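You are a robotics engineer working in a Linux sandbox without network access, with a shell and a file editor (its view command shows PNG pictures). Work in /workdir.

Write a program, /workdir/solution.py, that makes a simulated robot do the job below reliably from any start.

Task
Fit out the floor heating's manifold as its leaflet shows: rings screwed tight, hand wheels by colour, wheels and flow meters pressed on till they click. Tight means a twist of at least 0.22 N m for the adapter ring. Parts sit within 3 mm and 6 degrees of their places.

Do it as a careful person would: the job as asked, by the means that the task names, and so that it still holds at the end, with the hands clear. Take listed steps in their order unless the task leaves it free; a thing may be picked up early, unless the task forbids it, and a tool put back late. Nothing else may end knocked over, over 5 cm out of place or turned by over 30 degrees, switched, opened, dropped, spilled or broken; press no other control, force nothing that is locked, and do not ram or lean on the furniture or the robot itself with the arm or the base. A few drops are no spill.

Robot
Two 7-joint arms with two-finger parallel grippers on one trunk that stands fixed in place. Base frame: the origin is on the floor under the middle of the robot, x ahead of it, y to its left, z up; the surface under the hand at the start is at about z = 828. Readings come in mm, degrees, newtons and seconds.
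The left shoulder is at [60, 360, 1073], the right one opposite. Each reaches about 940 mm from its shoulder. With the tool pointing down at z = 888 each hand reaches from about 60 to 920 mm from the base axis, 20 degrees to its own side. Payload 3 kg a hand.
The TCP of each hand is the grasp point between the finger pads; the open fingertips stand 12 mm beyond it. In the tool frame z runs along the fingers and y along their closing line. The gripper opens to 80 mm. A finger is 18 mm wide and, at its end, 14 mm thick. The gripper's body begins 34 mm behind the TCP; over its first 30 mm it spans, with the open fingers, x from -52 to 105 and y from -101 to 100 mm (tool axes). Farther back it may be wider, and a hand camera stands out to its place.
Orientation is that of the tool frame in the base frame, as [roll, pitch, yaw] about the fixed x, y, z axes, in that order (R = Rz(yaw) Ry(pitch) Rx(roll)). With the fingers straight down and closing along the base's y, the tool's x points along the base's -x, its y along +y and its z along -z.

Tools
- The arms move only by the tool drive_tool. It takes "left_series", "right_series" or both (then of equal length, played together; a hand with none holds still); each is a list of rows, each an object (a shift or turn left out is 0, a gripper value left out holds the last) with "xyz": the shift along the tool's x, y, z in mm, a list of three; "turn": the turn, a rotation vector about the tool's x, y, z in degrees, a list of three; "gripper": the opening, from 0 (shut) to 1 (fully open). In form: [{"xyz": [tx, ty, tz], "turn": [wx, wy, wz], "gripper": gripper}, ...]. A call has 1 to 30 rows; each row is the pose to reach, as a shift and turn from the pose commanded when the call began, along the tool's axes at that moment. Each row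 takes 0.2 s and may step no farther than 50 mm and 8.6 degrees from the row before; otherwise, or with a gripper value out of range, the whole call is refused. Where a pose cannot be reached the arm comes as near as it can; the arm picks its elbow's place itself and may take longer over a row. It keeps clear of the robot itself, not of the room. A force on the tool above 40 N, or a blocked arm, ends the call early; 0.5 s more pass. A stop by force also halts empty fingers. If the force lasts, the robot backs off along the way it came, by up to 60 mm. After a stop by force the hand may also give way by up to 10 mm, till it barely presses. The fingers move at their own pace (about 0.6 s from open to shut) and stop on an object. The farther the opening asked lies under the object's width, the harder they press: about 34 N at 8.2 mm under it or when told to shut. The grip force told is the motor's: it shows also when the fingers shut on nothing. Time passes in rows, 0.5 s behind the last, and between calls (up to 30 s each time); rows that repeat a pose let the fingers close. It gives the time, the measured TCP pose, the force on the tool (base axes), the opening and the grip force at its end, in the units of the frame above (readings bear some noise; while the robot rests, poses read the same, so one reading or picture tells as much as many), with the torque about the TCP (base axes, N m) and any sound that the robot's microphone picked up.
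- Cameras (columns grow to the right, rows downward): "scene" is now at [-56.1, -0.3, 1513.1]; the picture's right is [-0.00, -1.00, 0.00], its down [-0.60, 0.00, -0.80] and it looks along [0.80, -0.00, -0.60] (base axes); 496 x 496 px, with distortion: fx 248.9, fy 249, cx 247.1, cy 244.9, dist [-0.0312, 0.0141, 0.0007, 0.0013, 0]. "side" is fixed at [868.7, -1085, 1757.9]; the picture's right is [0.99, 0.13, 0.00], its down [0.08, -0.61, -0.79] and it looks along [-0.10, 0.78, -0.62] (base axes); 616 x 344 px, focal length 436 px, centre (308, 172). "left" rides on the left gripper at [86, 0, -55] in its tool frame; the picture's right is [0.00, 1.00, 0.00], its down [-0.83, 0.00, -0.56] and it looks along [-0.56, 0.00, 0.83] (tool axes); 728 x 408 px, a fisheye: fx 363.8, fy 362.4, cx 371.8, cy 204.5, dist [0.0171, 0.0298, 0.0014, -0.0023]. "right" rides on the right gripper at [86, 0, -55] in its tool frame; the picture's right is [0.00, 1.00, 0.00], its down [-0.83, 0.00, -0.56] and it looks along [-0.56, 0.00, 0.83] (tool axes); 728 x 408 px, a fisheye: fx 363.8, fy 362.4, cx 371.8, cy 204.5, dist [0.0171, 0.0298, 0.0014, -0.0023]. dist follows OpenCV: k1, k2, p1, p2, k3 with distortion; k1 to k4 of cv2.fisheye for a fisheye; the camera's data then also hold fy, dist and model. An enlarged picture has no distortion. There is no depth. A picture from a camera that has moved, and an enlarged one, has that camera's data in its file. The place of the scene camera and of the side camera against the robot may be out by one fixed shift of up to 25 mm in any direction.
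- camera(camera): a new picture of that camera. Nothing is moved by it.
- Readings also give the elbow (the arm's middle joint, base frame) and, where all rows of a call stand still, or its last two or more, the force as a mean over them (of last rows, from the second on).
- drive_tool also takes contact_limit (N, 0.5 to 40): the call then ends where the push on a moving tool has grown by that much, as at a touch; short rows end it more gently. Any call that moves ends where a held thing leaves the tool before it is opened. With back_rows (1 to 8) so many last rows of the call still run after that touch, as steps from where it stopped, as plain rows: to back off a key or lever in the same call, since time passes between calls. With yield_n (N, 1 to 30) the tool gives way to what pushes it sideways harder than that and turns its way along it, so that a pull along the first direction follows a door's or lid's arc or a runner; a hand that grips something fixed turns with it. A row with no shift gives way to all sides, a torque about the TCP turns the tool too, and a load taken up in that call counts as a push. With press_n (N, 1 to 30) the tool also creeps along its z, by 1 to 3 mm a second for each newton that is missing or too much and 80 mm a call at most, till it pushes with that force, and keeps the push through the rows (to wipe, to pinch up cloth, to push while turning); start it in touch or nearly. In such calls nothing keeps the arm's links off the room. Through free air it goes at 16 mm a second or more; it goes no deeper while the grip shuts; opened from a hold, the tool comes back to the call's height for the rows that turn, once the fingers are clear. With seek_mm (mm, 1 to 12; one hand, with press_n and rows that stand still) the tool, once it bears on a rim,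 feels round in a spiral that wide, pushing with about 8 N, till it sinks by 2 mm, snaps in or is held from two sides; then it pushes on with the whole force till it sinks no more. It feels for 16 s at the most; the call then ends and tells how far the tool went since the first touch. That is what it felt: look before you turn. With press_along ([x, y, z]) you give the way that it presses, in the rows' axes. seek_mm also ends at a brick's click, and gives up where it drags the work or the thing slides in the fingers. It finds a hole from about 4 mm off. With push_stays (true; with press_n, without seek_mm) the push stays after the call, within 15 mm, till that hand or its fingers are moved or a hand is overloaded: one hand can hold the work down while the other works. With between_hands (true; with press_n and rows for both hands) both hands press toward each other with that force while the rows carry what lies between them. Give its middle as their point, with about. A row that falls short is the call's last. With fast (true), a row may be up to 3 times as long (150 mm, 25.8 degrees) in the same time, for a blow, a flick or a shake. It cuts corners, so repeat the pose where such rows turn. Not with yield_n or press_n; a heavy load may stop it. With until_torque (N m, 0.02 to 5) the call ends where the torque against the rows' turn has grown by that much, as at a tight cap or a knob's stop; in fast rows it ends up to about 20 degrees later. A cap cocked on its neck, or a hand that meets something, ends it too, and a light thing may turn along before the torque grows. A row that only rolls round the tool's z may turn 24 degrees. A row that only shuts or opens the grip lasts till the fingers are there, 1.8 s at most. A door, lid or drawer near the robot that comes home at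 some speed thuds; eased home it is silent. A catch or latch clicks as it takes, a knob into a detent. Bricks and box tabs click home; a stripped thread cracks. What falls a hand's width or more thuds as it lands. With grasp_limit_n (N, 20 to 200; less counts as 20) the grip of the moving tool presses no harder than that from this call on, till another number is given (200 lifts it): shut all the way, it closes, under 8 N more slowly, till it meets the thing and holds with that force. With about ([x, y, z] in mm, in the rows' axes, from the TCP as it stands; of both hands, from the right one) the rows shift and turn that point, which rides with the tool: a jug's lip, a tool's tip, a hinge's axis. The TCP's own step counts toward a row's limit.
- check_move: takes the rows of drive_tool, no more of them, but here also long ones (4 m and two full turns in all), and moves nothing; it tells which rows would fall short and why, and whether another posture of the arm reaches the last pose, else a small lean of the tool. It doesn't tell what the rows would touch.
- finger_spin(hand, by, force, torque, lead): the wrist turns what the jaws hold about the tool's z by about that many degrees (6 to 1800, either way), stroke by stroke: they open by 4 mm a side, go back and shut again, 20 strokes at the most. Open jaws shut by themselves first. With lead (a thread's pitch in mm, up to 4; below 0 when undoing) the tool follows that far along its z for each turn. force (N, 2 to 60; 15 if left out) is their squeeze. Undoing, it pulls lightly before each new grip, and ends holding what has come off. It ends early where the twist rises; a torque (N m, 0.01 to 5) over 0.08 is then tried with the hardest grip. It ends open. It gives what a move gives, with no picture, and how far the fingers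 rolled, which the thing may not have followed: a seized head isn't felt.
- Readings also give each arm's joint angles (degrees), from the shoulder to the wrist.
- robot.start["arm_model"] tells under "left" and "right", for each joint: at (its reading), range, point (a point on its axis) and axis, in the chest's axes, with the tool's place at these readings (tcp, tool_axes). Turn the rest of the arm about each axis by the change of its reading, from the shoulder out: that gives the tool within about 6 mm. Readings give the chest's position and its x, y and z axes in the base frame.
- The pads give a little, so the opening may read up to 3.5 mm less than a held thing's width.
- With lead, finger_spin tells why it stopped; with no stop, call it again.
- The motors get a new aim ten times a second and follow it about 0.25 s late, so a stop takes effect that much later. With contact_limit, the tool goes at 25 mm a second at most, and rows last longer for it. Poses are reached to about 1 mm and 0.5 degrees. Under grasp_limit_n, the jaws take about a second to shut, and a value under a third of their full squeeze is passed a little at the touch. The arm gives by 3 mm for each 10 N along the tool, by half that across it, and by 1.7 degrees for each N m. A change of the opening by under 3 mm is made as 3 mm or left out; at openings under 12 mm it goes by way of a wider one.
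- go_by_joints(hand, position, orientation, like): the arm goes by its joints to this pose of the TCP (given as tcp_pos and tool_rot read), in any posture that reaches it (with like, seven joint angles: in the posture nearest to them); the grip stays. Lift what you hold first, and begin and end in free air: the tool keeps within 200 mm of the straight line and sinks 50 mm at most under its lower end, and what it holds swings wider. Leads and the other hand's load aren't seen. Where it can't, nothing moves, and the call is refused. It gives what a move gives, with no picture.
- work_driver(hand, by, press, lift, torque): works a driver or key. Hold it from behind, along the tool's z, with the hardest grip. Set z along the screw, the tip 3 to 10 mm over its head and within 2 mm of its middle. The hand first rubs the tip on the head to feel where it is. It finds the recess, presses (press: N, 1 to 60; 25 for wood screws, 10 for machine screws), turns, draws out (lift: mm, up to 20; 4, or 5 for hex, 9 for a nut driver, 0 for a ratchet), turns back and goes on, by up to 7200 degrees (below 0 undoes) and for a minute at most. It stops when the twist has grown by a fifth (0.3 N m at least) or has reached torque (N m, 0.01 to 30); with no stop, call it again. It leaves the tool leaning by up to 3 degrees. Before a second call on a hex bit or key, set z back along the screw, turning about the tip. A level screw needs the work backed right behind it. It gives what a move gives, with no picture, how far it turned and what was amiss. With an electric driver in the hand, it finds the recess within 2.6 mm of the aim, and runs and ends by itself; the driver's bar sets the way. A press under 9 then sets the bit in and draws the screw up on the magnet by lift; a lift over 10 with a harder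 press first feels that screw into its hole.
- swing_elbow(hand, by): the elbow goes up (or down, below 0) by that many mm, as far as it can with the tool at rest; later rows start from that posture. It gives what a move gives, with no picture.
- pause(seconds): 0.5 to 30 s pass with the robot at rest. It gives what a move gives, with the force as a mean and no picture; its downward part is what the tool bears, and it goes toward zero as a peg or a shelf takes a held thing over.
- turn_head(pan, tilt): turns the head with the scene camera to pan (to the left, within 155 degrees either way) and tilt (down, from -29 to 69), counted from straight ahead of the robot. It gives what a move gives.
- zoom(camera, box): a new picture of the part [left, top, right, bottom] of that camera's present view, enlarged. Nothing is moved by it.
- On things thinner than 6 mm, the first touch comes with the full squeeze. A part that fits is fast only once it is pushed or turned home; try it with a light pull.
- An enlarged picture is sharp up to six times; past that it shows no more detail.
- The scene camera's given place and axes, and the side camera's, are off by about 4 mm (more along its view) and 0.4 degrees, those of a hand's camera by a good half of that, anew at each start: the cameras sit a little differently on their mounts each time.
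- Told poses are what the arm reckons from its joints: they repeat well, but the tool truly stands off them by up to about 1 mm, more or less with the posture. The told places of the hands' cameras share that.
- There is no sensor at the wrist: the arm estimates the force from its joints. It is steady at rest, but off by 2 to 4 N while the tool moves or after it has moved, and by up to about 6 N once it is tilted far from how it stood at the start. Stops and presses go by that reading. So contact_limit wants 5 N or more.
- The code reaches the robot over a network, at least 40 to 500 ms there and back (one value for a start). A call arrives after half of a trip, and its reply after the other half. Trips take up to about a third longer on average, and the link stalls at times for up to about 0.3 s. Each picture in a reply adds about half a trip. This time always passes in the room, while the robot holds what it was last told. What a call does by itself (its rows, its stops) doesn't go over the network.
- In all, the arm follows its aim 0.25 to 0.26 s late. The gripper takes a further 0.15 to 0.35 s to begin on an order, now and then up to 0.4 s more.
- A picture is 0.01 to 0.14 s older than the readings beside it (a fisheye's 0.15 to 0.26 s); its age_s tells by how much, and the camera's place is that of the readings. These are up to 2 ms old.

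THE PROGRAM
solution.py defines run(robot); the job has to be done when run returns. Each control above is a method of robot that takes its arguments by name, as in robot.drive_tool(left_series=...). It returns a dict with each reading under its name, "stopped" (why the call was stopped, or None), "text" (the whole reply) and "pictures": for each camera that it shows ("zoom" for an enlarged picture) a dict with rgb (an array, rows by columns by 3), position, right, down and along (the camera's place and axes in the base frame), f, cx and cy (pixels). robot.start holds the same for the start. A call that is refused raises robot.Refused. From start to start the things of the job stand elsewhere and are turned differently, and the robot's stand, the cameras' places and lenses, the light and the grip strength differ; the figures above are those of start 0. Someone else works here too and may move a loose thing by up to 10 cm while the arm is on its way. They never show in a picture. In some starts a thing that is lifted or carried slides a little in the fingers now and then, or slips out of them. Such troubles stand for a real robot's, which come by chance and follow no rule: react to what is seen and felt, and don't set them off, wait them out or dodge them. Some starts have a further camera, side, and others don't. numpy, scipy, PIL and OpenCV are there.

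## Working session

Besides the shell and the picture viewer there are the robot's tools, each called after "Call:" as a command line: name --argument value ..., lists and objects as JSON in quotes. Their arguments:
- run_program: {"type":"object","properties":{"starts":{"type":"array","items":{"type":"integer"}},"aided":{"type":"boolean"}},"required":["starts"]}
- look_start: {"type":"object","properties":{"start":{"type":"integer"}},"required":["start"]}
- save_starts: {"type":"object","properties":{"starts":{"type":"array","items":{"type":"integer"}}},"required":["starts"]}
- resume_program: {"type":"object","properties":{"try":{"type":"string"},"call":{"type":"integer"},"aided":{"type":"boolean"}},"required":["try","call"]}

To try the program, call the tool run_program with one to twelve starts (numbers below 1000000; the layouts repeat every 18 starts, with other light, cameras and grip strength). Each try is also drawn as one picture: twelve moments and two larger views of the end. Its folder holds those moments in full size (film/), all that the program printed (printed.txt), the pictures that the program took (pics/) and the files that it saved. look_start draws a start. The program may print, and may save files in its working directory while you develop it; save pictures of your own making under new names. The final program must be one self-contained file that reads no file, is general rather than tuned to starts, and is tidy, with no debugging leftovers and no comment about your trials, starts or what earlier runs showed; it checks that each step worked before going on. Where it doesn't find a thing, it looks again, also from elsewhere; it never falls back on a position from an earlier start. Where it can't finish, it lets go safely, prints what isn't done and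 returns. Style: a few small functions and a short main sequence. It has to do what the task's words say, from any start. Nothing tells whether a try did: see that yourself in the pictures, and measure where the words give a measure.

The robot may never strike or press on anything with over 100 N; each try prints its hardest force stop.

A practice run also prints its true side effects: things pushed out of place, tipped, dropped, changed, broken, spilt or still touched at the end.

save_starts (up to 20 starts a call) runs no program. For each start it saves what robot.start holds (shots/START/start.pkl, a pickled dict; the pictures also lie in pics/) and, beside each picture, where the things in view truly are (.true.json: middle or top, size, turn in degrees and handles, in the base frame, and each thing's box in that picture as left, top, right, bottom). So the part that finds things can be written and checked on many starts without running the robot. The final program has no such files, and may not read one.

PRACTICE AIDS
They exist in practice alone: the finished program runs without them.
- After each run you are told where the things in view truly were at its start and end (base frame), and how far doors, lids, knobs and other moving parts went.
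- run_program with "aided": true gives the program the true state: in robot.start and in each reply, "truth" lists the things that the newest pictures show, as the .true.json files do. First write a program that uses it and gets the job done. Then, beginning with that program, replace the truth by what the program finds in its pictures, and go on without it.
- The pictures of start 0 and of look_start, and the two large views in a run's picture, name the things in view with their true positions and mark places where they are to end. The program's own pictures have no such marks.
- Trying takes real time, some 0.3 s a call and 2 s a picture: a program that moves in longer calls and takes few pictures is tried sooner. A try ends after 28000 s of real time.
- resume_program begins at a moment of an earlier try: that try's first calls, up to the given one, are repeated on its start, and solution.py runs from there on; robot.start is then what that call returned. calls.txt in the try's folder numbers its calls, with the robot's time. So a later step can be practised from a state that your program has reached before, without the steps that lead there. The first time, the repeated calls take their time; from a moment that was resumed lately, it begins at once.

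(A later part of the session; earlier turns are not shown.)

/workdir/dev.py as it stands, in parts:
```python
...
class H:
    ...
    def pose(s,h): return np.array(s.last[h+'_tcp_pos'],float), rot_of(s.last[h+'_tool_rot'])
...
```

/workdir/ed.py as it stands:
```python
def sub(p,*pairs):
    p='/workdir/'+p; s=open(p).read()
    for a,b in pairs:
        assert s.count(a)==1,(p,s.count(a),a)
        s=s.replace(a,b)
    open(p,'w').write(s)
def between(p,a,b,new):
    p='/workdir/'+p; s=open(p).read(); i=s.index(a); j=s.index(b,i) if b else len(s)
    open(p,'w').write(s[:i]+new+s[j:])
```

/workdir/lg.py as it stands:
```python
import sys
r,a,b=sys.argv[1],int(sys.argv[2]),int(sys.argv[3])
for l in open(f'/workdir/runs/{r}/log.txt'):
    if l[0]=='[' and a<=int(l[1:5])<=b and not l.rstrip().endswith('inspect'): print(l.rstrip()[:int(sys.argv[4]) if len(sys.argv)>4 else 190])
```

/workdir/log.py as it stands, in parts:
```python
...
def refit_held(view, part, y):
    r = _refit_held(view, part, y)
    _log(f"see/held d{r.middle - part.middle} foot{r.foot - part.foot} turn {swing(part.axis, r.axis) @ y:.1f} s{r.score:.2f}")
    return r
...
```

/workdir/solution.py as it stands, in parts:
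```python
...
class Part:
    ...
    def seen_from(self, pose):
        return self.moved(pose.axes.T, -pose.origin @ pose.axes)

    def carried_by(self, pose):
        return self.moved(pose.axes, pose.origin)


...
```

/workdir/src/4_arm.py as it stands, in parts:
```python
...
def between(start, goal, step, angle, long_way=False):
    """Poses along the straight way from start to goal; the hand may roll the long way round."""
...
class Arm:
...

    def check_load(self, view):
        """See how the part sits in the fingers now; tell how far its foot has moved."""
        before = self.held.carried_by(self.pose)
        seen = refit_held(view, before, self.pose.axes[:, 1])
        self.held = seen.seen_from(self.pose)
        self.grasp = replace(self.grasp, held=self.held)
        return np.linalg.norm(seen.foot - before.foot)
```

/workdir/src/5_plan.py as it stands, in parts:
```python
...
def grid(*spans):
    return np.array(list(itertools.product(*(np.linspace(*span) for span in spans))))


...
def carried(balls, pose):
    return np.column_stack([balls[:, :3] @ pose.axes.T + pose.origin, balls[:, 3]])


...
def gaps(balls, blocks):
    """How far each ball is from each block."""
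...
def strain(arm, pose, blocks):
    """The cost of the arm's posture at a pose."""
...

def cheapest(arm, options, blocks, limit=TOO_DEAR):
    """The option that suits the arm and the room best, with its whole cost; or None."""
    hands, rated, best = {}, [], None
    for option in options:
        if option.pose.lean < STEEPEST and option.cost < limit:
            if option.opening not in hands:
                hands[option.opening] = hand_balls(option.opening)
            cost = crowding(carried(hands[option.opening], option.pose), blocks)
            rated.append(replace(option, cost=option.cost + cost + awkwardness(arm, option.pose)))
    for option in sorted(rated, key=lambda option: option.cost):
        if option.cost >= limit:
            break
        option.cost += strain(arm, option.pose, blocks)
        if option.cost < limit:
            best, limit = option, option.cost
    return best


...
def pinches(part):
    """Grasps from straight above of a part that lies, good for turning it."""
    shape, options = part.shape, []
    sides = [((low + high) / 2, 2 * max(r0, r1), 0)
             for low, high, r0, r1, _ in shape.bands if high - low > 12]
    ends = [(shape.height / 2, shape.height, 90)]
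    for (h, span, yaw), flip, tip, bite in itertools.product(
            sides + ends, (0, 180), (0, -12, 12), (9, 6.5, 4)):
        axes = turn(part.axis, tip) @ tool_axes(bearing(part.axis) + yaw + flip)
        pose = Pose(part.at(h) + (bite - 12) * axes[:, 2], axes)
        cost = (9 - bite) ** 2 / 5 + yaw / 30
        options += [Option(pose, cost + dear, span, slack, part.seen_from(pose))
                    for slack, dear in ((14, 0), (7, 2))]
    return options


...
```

```bash
cd /workdir && cat > e1.py <<'EOF'
from ed import *
between('src/4_arm.py','    def check_load(',None,'''    def check_load(self, view):
        """See how the part sits in the fingers; tell how far its foot is from where it was put."""
        taken = self.grasp.held.carried_by(self.pose)
        seen = refit_held(view, taken, self.pose.axes[:, 1])
        self.held = seen.seen_from(self.pose)
        return np.linalg.norm(seen.foot - taken.foot)

    @property
    def load(self):
        return replace(self.grasp, held=self.held)
''')
sub('src/5_plan.py',
('''def cheapest(arm, options''','''def catches(option, blocks):
    """Whether the jaws, as they shut on a part, would take something else along."""
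    if not option.held:
        return False
    swept = grid((-9, 9, 5), (option.span / 2 + 1.2, option.opening / 2, 4), (7, 12, 2), (0, 0, 1))
    return gaps(carried(np.vstack([swept, swept * [1, -1, 1, 1]]), option.pose), blocks).min() < -0.3


def cheapest(arm, options'''),
('''        option.cost += strain(arm, option.pose, blocks)
''','''        option.cost += strain(arm, option.pose, blocks) + 20 * catches(option, blocks)
'''),
('''    sides = [((low + high) / 2, 2 * max(r0, r1), 0)
             for low, high, r0, r1, _ in shape.bands if high - low > 12]
''','''    sides = [(h, 2 * max(r0, r1), 0) for low, high, r0, r1, _ in shape.bands if high - low > 12
             for h in ((low + high) / 2, low + 11, high - 11)]
'''))
EOF
python3 e1.py && python3 build.py solution.py log.py && cat viz.py && (timeout 500 python3 t33.py 1 5 7 > o33a.txt 2>&1 & timeout 500 python3 t33.py 10 11 15 > o33b.txt 2>&1; wait; cat o33a.txt o33b.txt)
```

```text
import build; build.build('S.py')
from S import *
from dev import load
from sel import pics
import json,time
from PIL import Image
def truth(n): return json.load(open(f'/workdir/data/{n}/truth.json'))
def overlay(view,things,centre=None,half=60,size=300,gain=True,txt=''):
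    im=view.rgb.copy()
    if centre is None: u0,v0,k=0,0,size/728; W,H=size,int(408*k)
    else:
        u,v=view.pixels(np.array(centre,float)); r=half*view.picture['f']/np.linalg.norm(centre-view.eye); k=size/(2*r); u0,v0=u-r,v-r; W=H=size
    im=cv2.warpAffine(im,np.array([[k,0,-k*u0],[0,k,-k*v0]]),(W,H),flags=cv2.INTER_CUBIC)
    im=(np.clip(im,0,1)**(.7 if gain else 1)*255).astype(np.uint8)
    for t in things:
        P=outline(t,view.eye)[:,:3] if isinstance(t,Part) else t
        for a,b in (view.pixels(P)-[u0,v0])*k:
            if 0<=a<W and 0<=b<H: cv2.circle(im,(int(a*16),int(b*16)),12,(0,255,255),-1,cv2.LINE_AA,4)
    for i,l in enumerate(txt.split('\n')): cv2.putText(im,l,(3,12+12*i),0,.4,(255,255,0))
    return im
def sheet(ims,cols,out='/workdir/pics/z.png'):
    h,w=max(i.shape[0] for i in ims),max(i.shape[1] for i in ims)
    W=np.zeros((h*((len(ims)+cols-1)//cols),w*cols,3),np.uint8)
    for k,i in enumerate(ims): W[k//cols*h:k//cols*h+i.shape[0],k%cols*w:k%cols*w+i.shape[1]]=i
    Image.fromarray(W).save(out)
np.set_printoptions(precision=2,suppress=True,linewidth=170)
import pickle
FIX=pickle.load(open('/workdir/fix.pkl','rb'))
def cview(n,k):
    f=pics(n)[k]; return View(load(f),FIX[n,'L' if 'left' in f else 'R'][:6])
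import glob
def picmap(run):
    calls=[int(l.split()[0]) for l in open(f'/workdir/runs/{run}/calls.txt') if 'camera' in l]
    fs=sorted([f for f in glob.glob(f'/workdir/runs/{run}/pics/*.png') if not f.split('/')[-1].startswith('000')],key=lambda f:int(f.split('/')[-1].split('_')[0]))
    return dict(zip(calls[::-1],fs[::-1]))
def crops(run,calls,box=(250,130,500,330),cols=4,w=400,gamma=1):
    m=picmap(run); ims=[]
    for c in calls:
        im=Image.open(m[c]).convert('RGB').crop(box); im=np.array(im.resize((w,int(w*im.height/im.width)),Image.BICUBIC))
        im=((im/255)**gamma*255).astype(np.uint8)
        cv2.putText(im,str(c),(3,14),0,.5,(255,255,0)); ims.append(im)
    sheet(ims,cols)
def ckfix(run):
    f=sorted(glob.glob(f'/workdir/runs/{run}/ck_*.pkl'))[0]; return pickle.load(open(f,'rb'))
def rview(run,call,_c={}):
    if run not in _c: _c[run]=(picmap(run),ckfix(run))
    m,c=_c[run]; f=m[call]; return View(load(f),c['fix']['left' if 'left' in f else 'right'])
def hand_of(view):
    p=view.picture; cam=np.array([p['right'],p['down'],p['along']],float).T
    mount=np.array([[0,1,0],[-0.829,0,-0.559],[-0.559,0,0.829]]).T
    ax=Rotation.from_matrix(cam@mount.T).as_matrix(); return Pose(np.array(p['position'])-ax@[86,0,-55],ax)
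def hview(run,call,width):
    v=rview(run,call); h=hand_of(v)
    for sign,o in itertools.product((-1,1),(PAD,FINGER)):
        v.hide(np.array([h.place(x,sign*(width/2+y),z) for x in (-9.5,9.5) for y,z in o]))
    return v,h
1 1 [ 2. 21. 16.] t78 b69 18.4(h-111,s-51) 3.0 span41 0.4
1 1 [ 13. 115.  16.] t78 b176 NONE None 0.3
   nudge 0.0 89.99999999999999 [ 0. 23.  0.] 0.8
1 1 [-34. -68.  16.] t78 b180 NONE 3.5 span41 0.3
1 1 [ 73. -48.  16.] t78 b92 NONE 6.7 span41 0.3
1 8 [-11.  23.  16.] t78 b69 17.3(h69,s51) 3.0 span41 0.4
1 8 [  8. 115.  16.] t78 b168 NONE None 0.4
   nudge 19.999999999999993 89.99999999999999 [ 0. 25.  4.] 1.0
1 8 [-42. -67.  16.] t78 b174 NONE 3.5 span41 0.3
1 8 [ 61. -46.  16.] t78 b88 NONE 3.7 span16 0.3
5 1 [-65.  71.  16.] t78 b24 NONE 5.8 span16 0.4
5 1 [ 61. -66.  16.] t78 b-174 NONE 16.3 span16 0.4
5 1 [-40.   1.  16.] t78 b141 NONE 7.9 span41 0.4
5 8 [  63. -115.   16.] t78 b-179 NONE 46.5 span16 0.4
   nudge 0.0 -1.4033418597069752e-14 [41.  0.  4.] 0.6
5 8 [-65.  71.  16.] t78 b24 NONE 6.5 span16 0.4
5 8 [ 63. -53.  16.] t78 b172 NONE 2.7 span16 0.5
5 8 [-41.   1.  16.] t78 b141 NONE 5.7 span41 0.4
7 8 [ 31. -58.  16.] t78 b-139 15.1(h-139,s51) 12.1 span15 0.5
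7 8 [ 16. -23.  16.] t78 b11 NONE 3.8 span16 0.5
10 1 [ 24. -78.  16.] t78 b57 NONE 10.3 span41 0.3
10 1 [48. -1. 16.] t78 b179 NONE 10.7 span41 0.3
10 8 [-37.  40.  20.] t63 b-164 7.0(h-164,s24) 34.8 span15 0.7
   nudge 0.0 -0.0 [-35.   0.   4.] 1.6
10 8 [ 23. -78.  16.] t78 b57 28.1(h49,s51) 10.2 span41 0.3
10 8 [48. -1. 16.] t78 b179 17.3(h179,s45) 10.7 span41 0.3
10 8 [-21.  -3.  16.] t78 b124 7.0(h124,s36) 10.9 span15 0.3
11 1 [-3. 17. 16.] t78 b-144 NONE 2.8 span16 0.3
11 1 [-20.  -9.  16.] t78 b178 46.4(h-2,s-45) 33.9 span15 0.4
   nudge 19.999999999999993 59.99999999999997 [-35.  20.   4.] 1.0
11 8 [-3. 16. 16.] t78 b-144 NONE 2.8 span16 0.3
11 8 [-20. -10.  16.] t78 b178 46.4(h-2,s-45) 33.9 span15 0.4
   nudge 19.999999999999993 59.99999999999997 [-35.  20.   4.] 0.9
11 8 [  52. -117.   20.] t63 b-153 NONE 10.7 span41 0.4
11 8 [  7. -73.  16.] t78 b84 4.7(h84,s45) 2.0 span15 0.3
15 1 [-19.  -8.  16.] t78 b172 42.2(h-8,s-51) 2.7 span16 0.3
15 8 [34. 99. 25.] t33 b-24 2.6(h-24,s24) 5.8 span41 1.7
15 8 [-15.  -8.  16.] t78 b172 41.1(h-8,s-45) 5.0 span41 0.3
15 8 [33. 12. 16.] t78 b-177 10.5(h3,s-51) 5.1 span41 0.3
```

```bash
cd /workdir && (timeout 570 python3 t17.py 0 1 2 3 4 5 6 7 8 > o17a.txt 2>&1 & timeout 570 python3 t17.py 9 10 11 12 13 14 15 16 17 > o17b.txt 2>&1; wait; cat o17a.txt o17b.txt | sed -E 's/\(h-?[0-9]+,s(-?[0-9]+)\)/s\1/g' | cut -c1-330)
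```

```text
0 far834  1.5s24 0.4s12 0.2s-0 0.4s-0 | 1.4s24 0.4s12 0.2s-0 0.3s-0 | screw 4/20,4/20 0/0,1/5 2/10,0/0 -,0/0 | 0.5s12 0.5s12 0.1s-0 0.1s-0 | 0.2s-0 pinch 5.4s97 pinch 7.7s180 pinch 8.3s-97 | 17
1 far834  0.4s12 0.2s-0 0.2s-0 0.2s-0 | 0.3s12 0.0s-0 0.2s-0 0.3s-0 | screw 0/0,- 0/0,2/10 0/0,0/0 2/15,0/0 | 1.4s24 0.9s12 0.0s-0 0.1s-0 | 0.2s-0 pinch 0.1s97 pinch 9.2s-97 pinch 13.6s-97 | 18
2 far930 hook - 0.0/0 3.6s36 1.5s24 1.5s24 0.7s12 | 6.3s36 1.4s24 1.4s12 5.7s12 | screw 2/10,3/15 5/20,1/5 -,0/0 -,0/0 | 0.4s12 0.4s12 0.1s-0 0.1s-0 | 0.2s-0 0.2s-0 0.2s-0 pinch 14.7s-180 | 19
3 far833  1.5s24 0.4s12 0.2s-0 0.4s12 | 1.4s24 0.3s12 0.3s-0 3.1s-0 | screw 8/20,9/20 1/0,1/5 2/10,0/0 -,1/0 | 0.5s12 0.5s12 0.1s-0 0.1s-0 | 0.2s-0 0.2s-0 7.6s45 pinch 6.2s97 | 17
4 far863  0.2s-0 0.2s-0 0.2s-0 0.4s12 | 0.0s-0 0.0s-0 0.2s-0 1.1s12 | screw 1/5,- 0/0,6/20 0/0,1/5 0/0,0/0 | 1.6s24 1.0s12 0.4s12 0.0s-0 | pinch 0.1s-97 pinch 5.5s97 pinch 5.8s97 pinch 9.5s180 | 16
5 far860  0.2s-0 0.2s-0 0.2s-0 0.2s-0 | 0.0s-0 0.0s-0 0.2s-0 0.3s-0 | screw 1/0,- 0/0,6/20 0/0,1/5 0/0,0/0 | 1.5s24 1.1s12 0.4s12 0.0s-0 | 0.4s12 0.2s-0 pinch 2.6s-97 pinch 5.6s-97 | 18
6 far869  0.2s-0 0.2s-0 0.4s12 0.4s-0 | 0.0s-0 0.0s-0 0.3s-0 0.3s-0 | screw 0/0,- 0/0,- 0/0,2/10 0/0,0/0 | 2.7s24 1.5s24 0.4s12 0.1s-0 | 0.4s12 0.2s-0 11.7s51 pinch 4.2s97 | 19
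7 far770  0.2s-0 0.2s-0 0.2s-0 0.2s-0 | 0.1s-0 0.0s-0 0.3s-0 0.3s-0 | screw 0/0,0/0 0/0,0/0 0/0,0/0 0/0,0/0 | 0.0s-0 0.1s-0 0.1s-0 0.2s-0 | 0.2s-0 0.2s-0 0.2s-0 23.0s51 | 20
8 far951 hook 0.1/7 - 1.5s24 0.4s12 0.5s12 3.6s12 | 1.4s24 0.3s12 0.6s12 0.3s-0 | screw 1/0,- 1/5,- 2/10,- 5/20,3/15 | 7.4s-45 3.2s36 1.4s24 0.5s12 | 1.5s24 9.4s45 pinch 5.7s-97 pinch 13.3s-97 | 20
9 far889  3.4s36 1.5s24 0.4s12 0.4s12 | 5.6s-45 1.4s24 0.5s12 0.6s12 | screw 1/5,2/10 4/20,1/0 -,0/0 -,0/0 | 0.4s12 0.4s12 0.1s-0 0.1s-0 | 0.2s-0 pinch 5.3s97 pinch 7.7s-97 pinch 9.7s180 | 17
10 far870  2.7s24 1.5s24 0.4s12 0.4s12 | 2.3s24 1.4s24 0.7s12 1.3s-0 | screw 0/0,1/10 2/10,0/0 -,0/0 -,0/0 | 0.4s12 0.1s-0 0.1s-0 0.1s-0 | 0.2s-0 0.2s-0 0.2s-0 pinch 6.5s97 | 20
11 far822  0.5s12 0.4s12 0.2s-0 0.5s-0 | 0.5s12 0.3s12 0.1s-0 0.4s-0 | screw 0/0,0/0 0/0,0/0 1/5,0/0 6/20,0/0 | 0.0s-0 0.1s-0 0.2s-0 0.1s-0 | 0.2s-0 0.2s-0 0.2s-0 7.3s45 | 18
12 far897 hook 1.3/14 0.3/7 1.5s24 1.5s24 0.4s12 0.4s12 | 1.4s24 1.2s12 0.6s12 0.6s-0 | screw 1/5,- 2/10,4/20 5/20,1/5 -,0/0 | 1.4s24 0.8s12 0.4s12 0.1s-0 | 0.4s12 0.2s-0 0.2s-0 pinch 10.6s180 | 19
13 far857  0.2s-0 0.2s-0 0.2s-0 31.5s-51 | 0.0s-0 0.0s-0 0.2s-0 1.4s12 | screw 0/0,- 0/0,4/20 0/0,0/0 0/0,0/0 | 1.4s24 0.8s12 0.1s-0 0.0s-0 | 0.4s12 0.2s-0 0.2s-0 pinch 3.2s-180 | 19
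14 far945 hook - 0.1/7 5.8s45 3.4s36 1.5s24 0.7s12 | 8.0s-45 4.6s24 1.6s24 5.4s12 | screw 3/15,- -,3/15 -,1/5 -,0/0 | 1.4s24 0.5s12 0.4s12 0.1s-0 | 0.3s-0 pinch 1.3s-97 pinch 4.5s-97 pinch 5.3s-97 | 17
15 far865  1.8s24 0.7s12 0.4s12 0.4s-0 | 1.6s24 0.5s12 0.5s12 0.2s-0 | screw 0/0,0/0 1/5,0/0 6/20,0/0 -,0/0 | 0.1s-0 0.1s-0 0.2s-0 0.1s-0 | 0.2s-0 12.2s45 pinch 5.3s-97 pinch 13.1s-180 | 17
16 far943 hook 0.0/0 - 0.4s12 0.4s12 0.2s-0 0.5s12 | 0.3s12 0.3s12 0.3s-0 0.5s-0 | screw 0/0,- 0/0,- 1/5,6/20 2/15,1/5 | 6.2s-45 3.6s24 1.4s24 0.4s12 | 1.5s24 0.4s12 0.2s-0 pinch 6.1s97 | 20
17 far852  0.4s12 0.2s-0 0.4s12 0.6s12 | 0.3s-0 0.0s-0 0.3s-0 3.6s-0 | screw 1/0,- 0/0,5/20 0/0,2/10 1/5,1/0 | 1.4s24 1.4s12 0.4s12 0.4s12 | 0.4s12 0.2s-0 11.2s51 pinch 3.0s-180 | 19
```

Call:
run_program --starts '[49,62]'

```text
start 49: the program ran to its end; ended at 1312 s after 772 calls; force stops 0; side effects: none; picture: runs/033_start49/film.png
truly, at the start (base frame, mm): heating manifold middle [651.0, 122.0, 868.0], turned -92.0 degrees; valve insert middle [735.0, 572.0, 852.0], turned 133.0 degrees; valve insert middle [745.0, 357.0, 852.0], turned -110.0 degrees; valve insert middle [676.0, 441.0, 852.0], turned 143.0 degrees; valve insert middle [689.0, 359.0, 852.0], turned -46.0 degrees; adapter ring middle [650.0, 549.0, 840.0], turned 137.0 degrees; red hand wheel middle [615.0, -107.0, 852.0], turned -88.0 degrees; flow meter middle [702.0, -230.0, 844.0], turned 107.0 degrees; adapter ring middle [620.0, 480.0, 840.0], turned -86.0 degrees; yellow hand wheel middle [722.0, -175.0, 852.0], turned -88.0 degrees; flow meter middle [693.0, -295.0, 863.0], turned -88.0 degrees; adapter ring middle [624.0, 417.0, 840.0], turned -86.0 degrees; green hand wheel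 middle [601.0, -180.0, 852.0], turned 167.0 degrees; flow meter middle [651.0, -243.0, 863.0], turned -88.0 degrees; adapter ring middle [628.0, 353.0, 840.0], turned -86.0 degrees; blue hand wheel middle [680.0, -102.0, 852.0], turned -153.0 degrees
truly, at the end (base frame, mm): heating manifold middle [649.0, 123.0, 868.0], turned -93.0 degrees; valve insert middle [692.0, 153.0, 908.0], turned 7.0 degrees; valve insert middle [690.0, 91.0, 908.0], turned -111.0 degrees; valve insert middle [687.0, 29.0, 908.0], turned 119.0 degrees; valve insert middle [695.0, 214.0, 908.0], turned -18.0 degrees; adapter ring middle [696.0, 214.0, 908.0], turned 16.0 degrees; red hand wheel middle [696.0, 214.0, 927.0], turned -84.0 degrees; flow meter middle [609.0, 32.0, 909.0], turned -137.0 degrees; adapter ring middle [687.0, 29.0, 908.0], turned -163.0 degrees; yellow hand wheel middle [693.0, 152.0, 927.0], turned 11.0 degrees; flow meter middle [618.0, 218.0, 909.0], turned -36.0 degrees; adapter ring middle [690.0, 90.0, 908.0], turned -113.0 degrees; green hand wheel middle [690.0, 90.0, 927.0], turned -176.0 degrees; flow meter middle [612.0, 94.0, 909.0], turned -71.0 degrees; adapter ring middle [693.0, 152.0, 908.0], turned -52.0 degrees; blue hand wheel middle [687.0, 29.0, 927.0], turned -125.0 degrees
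TROUBLE 28 pick the valve insert is no longer where it was
TROUBLE 489 fit the right hand did not get there: None
TROUBLE 615 put_in the flow meter has slid in the fingers
real 2010 cpu 77 sim 1312.2

start 62: the program ran to its end; ended at 1590 s after 866 calls; force stops 1, the hardest at 40 N; side effects: none; picture: runs/033_start62/film.png
truly, at the start (base frame, mm): heating manifold middle [805.0, 80.0, 868.0], turned -91.0 degrees; valve insert middle [844.0, 519.0, 852.0], turned -68.0 degrees; valve insert middle [841.0, 457.0, 852.0], turned -146.0 degrees; valve insert middle [758.0, 494.0, 852.0], turned 166.0 degrees; valve insert middle [834.0, 320.0, 852.0], turned 155.0 degrees; adapter ring middle [711.0, 497.0, 840.0], turned -90.0 degrees; red hand wheel middle [699.0, -154.0, 852.0], turned -5.0 degrees; flow meter middle [813.0, -294.0, 863.0], turned -92.0 degrees; adapter ring middle [710.0, 433.0, 840.0], turned -90.0 degrees; yellow hand wheel middle [819.0, -229.0, 852.0], turned -92.0 degrees; flow meter middle [830.0, -350.0, 844.0], turned -161.0 degrees; adapter ring middle [710.0, 369.0, 840.0], turned -90.0 degrees; green hand wheel middle [745.0, -231.0, 852.0], turned -44.0 degrees; flow meter middle [685.0, -252.0, 844.0], turned 44.0 degrees; adapter ring middle [710.0, 305.0, 840.0], turned -90.0 degrees; blue hand wheel middle [782.0, -146.0, 852.0], turned -74.0 degrees
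truly, at the end (base frame, mm): heating manifold middle [776.0, 81.0, 868.0], turned -91.0 degrees; valve insert middle [820.0, 173.0, 908.0], turned -56.0 degrees; valve insert middle [817.0, 49.0, 908.0], turned -157.0 degrees; valve insert middle [819.0, 111.0, 908.0], turned 108.0 degrees; valve insert middle [815.0, -13.0, 908.0], turned 136.0 degrees; adapter ring middle [820.0, 173.0, 908.0], turned 167.0 degrees; red hand wheel middle [760.0, -189.0, 852.0], turned 1.0 degrees; flow meter middle [812.0, -295.0, 863.0], turned -92.0 degrees; adapter ring middle [817.0, 49.0, 908.0], turned -117.0 degrees; yellow hand wheel middle [818.0, -231.0, 852.0], turned -92.0 degrees; flow meter middle [830.0, -349.0, 844.0], turned -162.0 degrees; adapter ring middle [815.0, -13.0, 908.0], turned -132.0 degrees; green hand wheel middle [743.0, -232.0, 852.0], turned -44.0 degrees; flow meter middle [685.0, -252.0, 844.0], turned 37.0 degrees; adapter ring middle [819.0, 111.0, 908.0], turned 179.0 degrees; blue hand wheel middle [781.0, -146.0, 852.0], turned -73.0 degrees
TROUBLE 482 fetch no red hand wheel can be taken hold of
TROUBLE 529 fetch no red hand wheel can be taken hold of
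TROUBLE 571 fetch no red hand wheel can be taken hold of
TROUBLE 618 fetch no red hand wheel can be taken hold of
TROUBLE 664 fetch no red hand wheel can be taken hold of
TROUBLE 712 fetch no red hand wheel can be taken hold of
TROUBLE 763 fetch no red hand wheel can be taken hold of
TROUBLE 811 fetch no red hand wheel can be taken hold of
TROUBLE 863 fetch no red hand wheel can be taken hold of
Stopped, because no red hand wheel can be taken hold of. Not done: red hand wheel at station 1, yellow hand wheel at station 2, green hand wheel at station 3, blue hand wheel at station 4, flow meter at station 1, flow meter at station 2, flow meter at station 3, flow meter at station 4.
real 2020 cpu 176 sim 1590.4
```

```bash
cd /workdir && python3 lg.py 033_start62 420 530 | cut -c1-200; python3 lg.py 033_start49 470 500;  python3 lg.py 033_start49 595 640; grep -n "force" runs/033_start62/log.txt | head
```

```text
[ 432  742]   * drive_tool [818.5, -9.8, 913.6] [-179.9, 20.4, -130.0] F [-0.8, -0.4, 1.5] M [0.02, -0.14, 0.06] w 34.4 g 29.5 q4 61.3 stopped in row 5 (right hand): the torque grew by the a
[ 436  750]   set_jaws 46 w46.2 F[-0.2 -0.3 -0.1]
[ 437  751] -- done step 14
[ 437  751] fit red hand wheel 0
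[ 439  754]   survey gre[ 745. -231.]t0:1.92 red[ 699. -153.]t0:1.91 blu[ 782. -146.]t0:1.87 flo[ 813. -294.]t0:1.62 yel[ 819. -229.]t0:1.81 flo[ 691. -282.]t97:1.13 flo[ 775. -309.]t97:1.11
[ 439  754]   nudge right <red hand wheel [ 698.8 -153.3  832. ] t0 b0 s1.91>
[ 439  754]     choose push the red hand wheel free <opt 0.2 at [ 662.7 -153.3  860. ] h-0 lean0 span0+0>
[ 444  766]     feel_to False miss [0.4 0.4 0.1] F[-1.5 -0.5  0.7]
[ 447  770]     feel_to False miss [-0.7 -0.3 -0.8] F[-2.5 -0.4 -0.6]
[ 450  774]   survey blu[ 783. -146.]t0:1.92 gre[ 745. -231.]t0:1.89 flo[ 813. -294.]t0:1.64 red[ 725. -154.]t0:1.87 yel[ 820. -230.]t0:1.78 flo[ 776. -310.]t97:1.15 flo[ 692. -282.]t97:1.14
[ 450  774]   nudge right <red hand wheel [ 725.3 -153.7  832. ] t0 b0 s1.87>
[ 450  774]     choose push the red hand wheel free <opt 0.4 at [ 743.4 -122.5  860. ] h60 lean0 span0+0>
[ 455  787]     feel_to False miss [-0.1 -0.2 -0.6] F[-1.6 -1.2  1.1]
[ 459  792]     feel_to False miss [-0.1  0.4  0. ] F[-0.1  0.4  1. ]
[ 462  797]   survey red[ 711. -176.]t0:1.96 blu[ 782. -146.]t0:1.91 gre[ 745. -231.]t0:1.88 flo[ 813. -294.]t0:1.59 yel[ 819. -230.]t0:1.82 flo[ 691. -282.]t97:1.17 flo[ 776. -310.]t97:1.10
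[ 462  797]   nudge right <red hand wheel [ 711.  -176.2  832. ] t0 b0 s1.96>
[ 462  797]     choose push the red hand wheel free <opt 0.2 at [ 679.7 -194.3  860. ] h30 lean0 span0+0>
[ 465  807]     feel_to False miss [ 0.3 -0.   0.2] F[-1.5  0.5  0.8]
[ 469  812]     feel_to False miss [ 0.6 -0.3 -0.5] F[-1.  -0.2 -0.7]
[ 472  816]   survey gre[ 745. -232.]t0:1.87 flo[ 813. -294.]t0:1.59 red[ 734. -163.]t0:1.81 yel[ 819. -230.]t0:1.79 blu[ 782. -147.]t0:1.65 flo[ 775. -310.]t97:1.17 flo[ 691. -282.]t97:1.11
[ 472  816]   nudge right <red hand wheel [ 733.9 -162.8  832. ] t0 b0 s1.81>
[ 472  816]     choose push the red hand wheel free <opt 0.6 at [ 715.9 -131.6  860. ] h-60 lean0 span0+0>
[ 477  830]     feel_to False miss [ 0.2 -0.3  0.3] F[-1.9 -0.4  0.8]
[ 481  834]     feel_to False miss [-0.4 -0.3 -0.3] F[-2.1  0.6  1. ]
[ 482  836]   TROUBLE no red hand wheel can be taken hold of
[ 483  837] fit red hand wheel 0
[ 485  840]   survey yel[ 819. -230.]t0:1.83 flo[ 813. -295.]t0:1.59 gre[ 745. -231.]t0:1.82 red[ 748. -186.]t0:1.73 blu[ 783. -147.]t0:1.64 flo[ 691. -282.]t97:1.16 flo[ 776. -311.]t97:1.10
[ 485  840]   nudge right <red hand wheel [ 748.2 -185.7  832. ] t0 b0 s1.73>
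[ 485  840]     choose push the red hand wheel free <opt 3.0 at [ 779.5 -203.7  864. ] h-30 lean0 span0+0>
[ 490  852]     feel_to False miss [-0.6 -0.2 -0.1] F[-1.3 -1.  -0.7]
[ 494  857]     feel_to False miss [-0.9  0.3 -0.1] F[-0.5 -1.5 -0.8]
[ 497  861]   survey blu[ 783. -146.]t0:1.93 red[ 725. -171.]t0:1.89 gre[ 746. -231.]t0:1.88 flo[ 814. -294.]t0:1.60 yel[ 820. -230.]t0:1.78 flo[ 692. -282.]t97:1.18 flo[ 776. -310.]t97:1.10
[ 497  861]   nudge right <red hand wheel [ 725. -171.  832.] t0 b0 s1.89>
[ 497  861]     choose push the red hand wheel free <opt 0.4 at [ 707.  -202.2  860. ] h60 lean0 span0+0>
[ 500  873]     feel_to False miss [-0.1  0.4 -0.2] F[ 1.  -0.8 -0.6]
[ 504  878]     feel_to False miss [0.2 0.1 0.3] F[-1.8 -2.2  1.1]
[ 507  883]   survey gre[ 746. -231.]t0:1.91 flo[ 814. -294.]t0:1.61 yel[ 820. -229.]t0:1.81 red[ 740. -147.]t0:1.81 blu[ 783. -146.]t0:1.61 flo[ 692. -282.]t97:1.17 flo[ 776. -310.]t97:1.14
[ 507  883]   nudge right <red hand wheel [ 739.5 -147.5  832. ] t0 b0 s1.81>
[ 507  883]     choose push the red hand wheel free <opt 0.6 at [ 739.5 -111.4  860. ] h90 lean0 span0+0>
[ 512  897]     feel_to False miss [ 0.3 -0.4 -0.8] F[ 0.1 -0.2  1.7]
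[ 516  902]     feel_to False miss [ 0.2 -0.4  0.1] F[-1.1 -0.3  0.9]
[ 519  908]   survey flo[ 813. -294.]t0:1.61 yel[ 819. -230.]t0:1.82 gre[ 745. -231.]t0:1.79 red[ 739. -175.]t0:1.77 blu[ 782. -146.]t0:1.62 flo[ 776. -310.]t97:1.16 flo[ 692. -282.]t97:1.16
[ 519  908]   nudge right <red hand wheel [ 738.8 -174.7  832. ] t0 b0 s1.77>
[ 519  908]     choose push the red hand wheel free <opt 0.5 at [ 770.1 -192.7  860. ] h-30 lean0 span0+0>
[ 524  921]     feel_to False miss [-0.4 -0.1  0. ] F[-1.6 -1.5  1.3]
[ 528  926]     feel_to False miss [-0.3  0.   0.7] F[-1.  -1.3  1.2]
[ 529  927]   TROUBLE no red hand wheel can be taken hold of
[ 530  928] fit red hand wheel 0
[ 472  858]     feel_to False miss [-0.5 -0.6 -0.1] F[-0.1 -1.4  1.5]
[ 476  861]     see/held d[0.1 0.1 1.1] foot[-0.  -0.   1.1] turn 0.4 s0.60
[ 477  863]     feel_to True miss [ 0.1 -0.4  7.2] F[ 1.3 -1.   2. ]
[ 478  864]   * drive_tool [696.2, 215.4, 938.7] [179.8, 24.6, -150.1] F [0.9, -1.1, 4.4] M [-0.02, -0.15, 0.12] w 41.8 g 30.1 q4 57.1  []
[ 479  865]   * drive_tool [696.3, 215.5, 938.6] [179.9, 24.7, -150.1] F [0.6, -1.4, 8.2] M [-0.05, -0.11, 0.12] w 41.8 g 30.2 q4 57.1  []
[ 480  866]   * drive_tool [696.6, 215.7, 938.6] [179.9, 24.8, -150.1] F [0.2, -2.0, 10.8] M [-0.09, -0.1, 0.1] w 41.8 g 30.1 q4 57.0  []
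[ 481  866]   * drive_tool [696.9, 216.0, 938.6] [179.9, 24.9, -150.1] F [-1.0, -3.3, 14.6] M [-0.13, -0.11, 0.11] w 41.8 g 29.9 q4 56.9  []
[ 482  867]   * drive_tool [696.8, 215.9, 938.6] [179.9, 25.1, -150.1] F [0.4, -2.8, 17.1] M [-0.09, -0.05, 0.15] w 41.8 g 29.8 q4 57.3  []
[ 483  868]   * drive_tool [696.8, 216.0, 938.5] [179.8, 25.3, -150.1] F [-0.3, -3.7, 20.7] M [-0.09, -0.07, 0.15] w 41.8 g 29.6 q4 57.5  []
[ 484  869]   * drive_tool [697.0, 216.0, 938.2] [179.8, 25.4, -150.1] F [-1.5, -5.0, 22.9] M [-0.06, -0.05, 0.16] w 41.8 g 30.0 q4 57.5  []
[ 485  870]   * drive_tool [697.2, 215.7, 936.1] [179.8, 25.4, -150.0] F [-1.8, -5.9, 21.6] M [0.07, -0.01, 0.35] w 42.2 g 32.9 q4 57.5  ['heard: snap']
[ 486  872]   * drive_tool [697.4, 215.9, 933.7] [179.7, 24.5, -150.0] F [5.1, 3.1, -5.3] M [0.09, 0.02, 0.14] w 41.8 g 30.3 q4 56.7  []
[ 486  872]   press_home [697.4 215.9 933.7] F[ 5.1  3.1 -5.3]
[ 488  874]   set_jaws 58 w57.8 F[ 0.1 -0.6  2.3]
[ 489  876]   TROUBLE the right hand did not get there: None
[ 489  876] fit red hand wheel 0
[ 491  878]   view_manifold <[650.  124.2 828. ] y-2.3 s1.67>
[ 491  878]   see/confirm d[-0.4 -0.1  0. ] turn 0.0 s1.82
[ 491  878] -- done step 15
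[ 491  878] fit yellow hand wheel 1
[ 493  882]   survey gre[ 601. -180.]t0:1.97 flo[ 693. -294.]t0:1.69 blu[ 679. -102.]t0:1.91 flo[ 650. -243.]t0:1.68 flo[ 618. -297.]t0:1.63 yel[ 721. -175.]t0:1.84 flo[ 682. -254.]t97:1.07
[ 493  882]   pick right <opt 0.9 at [ 721.2 -174.8  862.6] h-60 lean12 span42+16>
[ 495  886]     see/pick d[ 0.9 -0.9  0. ] turn 0.0 s1.87
[ 499  892]     feel_to False miss [-0.4  0.2 -0.5] F[-1.4 -1.7  0.6]
[ 595 1023]     see/pick d[0.6 0.1 0. ] turn 0.0 s1.80
[ 599 1029]     feel_to False miss [ 0.  -0.2  1.1] F[ 0.6 -1.1  1.1]
[ 603 1034]     set_jaws 0 w16.0 F[ 0.  -2.   0.5]
[ 604 1035]   put_in right 0
[ 604 1035]     choose fit the flow meter <opt 0.2 at [616.7 218.4 924.1] h30 lean12 span16+10>
[ 606 1039]     view_manifold <[650.1 124.5 828. ] y-2.2 s1.67>
[ 606 1039]     see/held d[0.1 0.1 0.4] foot[-1.3 -0.7  0.4] turn 3.0 s0.57
[ 606 1039]     choose fit the flow meter <opt 0.3 at [616.8 218.4 923.7] h30 lean15 span16+10>
[ 611 1047]     feel_to False miss [ 0.1 -0.7  0. ] F[-0.6 -0.3  1.8]
[ 615 1050]     see/held d[0.4 0.2 0.4] foot[0.7 0.4 0.4] turn -0.5 s0.33
[ 615 1050]     TROUBLE the flow meter has slid in the fingers
[ 616 1051] fit flow meter 0
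[ 616 1051]   put_in right 0
[ 616 1051]     choose fit the flow meter <opt 0.2 at [617.3 218.5 923.8] h50 lean12 span16+10>
[ 618 1053]     view_manifold <[650.3 125.  828. ] y-2.2 s1.51>
[ 618 1053]     see/held d[0.3 0.3 0.7] foot[-0.5 -0.5  0.7] turn 1.9 s0.41
[ 618 1053]     choose fit the flow meter <opt 0.3 at [617.1 218.7 923.4] h50 lean14 span16+10>
[ 623 1061]     feel_to False miss [ 0.3  0.1 -0.1] F[-0.6 -0.6  0.6]
[ 627 1064]     see/held d[0.3 0.4 0.6] foot[0.2 0.2 0.6] turn 0.5 s0.59
[ 628 1066]     feel_to True miss [ 0.4 -0.5  7.7] F[-0.3 -1.1  1.8]
[ 629 1067]   * drive_tool [617.5, 218.3, 923.9] [180.0, 13.9, -129.6] F [-1.0, -1.7, 6.4] M [-0.09, -0.04, -0.09] w 16.0 g 33.1 q4 69.8  []
[ 630 1068]   * drive_tool [617.6, 218.3, 923.9] [180.0, 13.9, -129.6] F [-1.4, -2.3, 9.1] M [-0.08, 0.0, -0.08] w 16.0 g 32.8 q4 69.8  []
[ 631 1069]   * drive_tool [617.6, 218.3, 923.8] [180.0, 13.9, -129.6] F [-2.2, -3.1, 12.1] M [-0.13, 0.01, -0.09] w 16.0 g 33.0 q4 69.8  []
[ 632 1070]   * drive_tool [617.5, 218.3, 923.7] [-179.9, 14.2, -129.6] F [-1.5, -2.9, 15.8] M [-0.16, -0.12, -0.12] w 16.0 g 32.8 q4 70.2  []
[ 633 1071]   * drive_tool [617.7, 218.5, 923.6] [-180.0, 14.1, -129.6] F [-3.7, -4.4, 19.3] M [-0.27, 0.01, -0.14] w 16.0 g 33.2 q4 69.8  []
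[ 634 1072]   * drive_tool [617.6, 218.7, 923.6] [-179.9, 14.3, -129.6] F [-3.3, -4.4, 21.3] M [-0.25, -0.05, -0.14] w 16.0 g 33.1 q4 70.1  []
[ 635 1072]   * drive_tool [618.1, 218.9, 922.7] [-179.9, 14.5, -129.6] F [-2.0, -4.0, 22.7] M [-0.1, -0.09, -0.08] w 16.0 g 32.6 q4 70.2  ['heard: snap']
[ 636 1074]   * drive_tool [618.2, 218.9, 922.7] [180.0, 14.3, -129.7] F [3.4, 4.0, -2.7] M [0.18, -0.38, -0.1] w 16.0 g 32.9 q4 70.2  []
[ 636 1074]   press_home [618.2 218.9 922.7] F[ 3.4  4.  -2.7]
[ 638 1077]   set_jaws 32 w31.8 F[-0.2 -0.3  1.1]
14:[  33   63]   * drive_tool [781.8, 83.8, 878.0] [180.0, 7.8, 179.3] F [0.0, 1.2, -0.4] M [-0.1, -0.04, 0.02] w 79.9 g 0.1 q4 74.0 the force on the tool changed by as much as was asked; the commanded pose now lies on the row's line, as far along as the tool got []
20:[  43   77]   * drive_tool [770.3, 83.6, 876.9] [-179.7, 0.7, 179.5] F [-0.3, 0.1, -1.2] M [0.07, -0.12, -0.16] w 79.9 g 0.1 q4 68.9 the force on the tool changed by as much as was asked; the commanded pose now lies on the row's line, as far along as the tool got []
```

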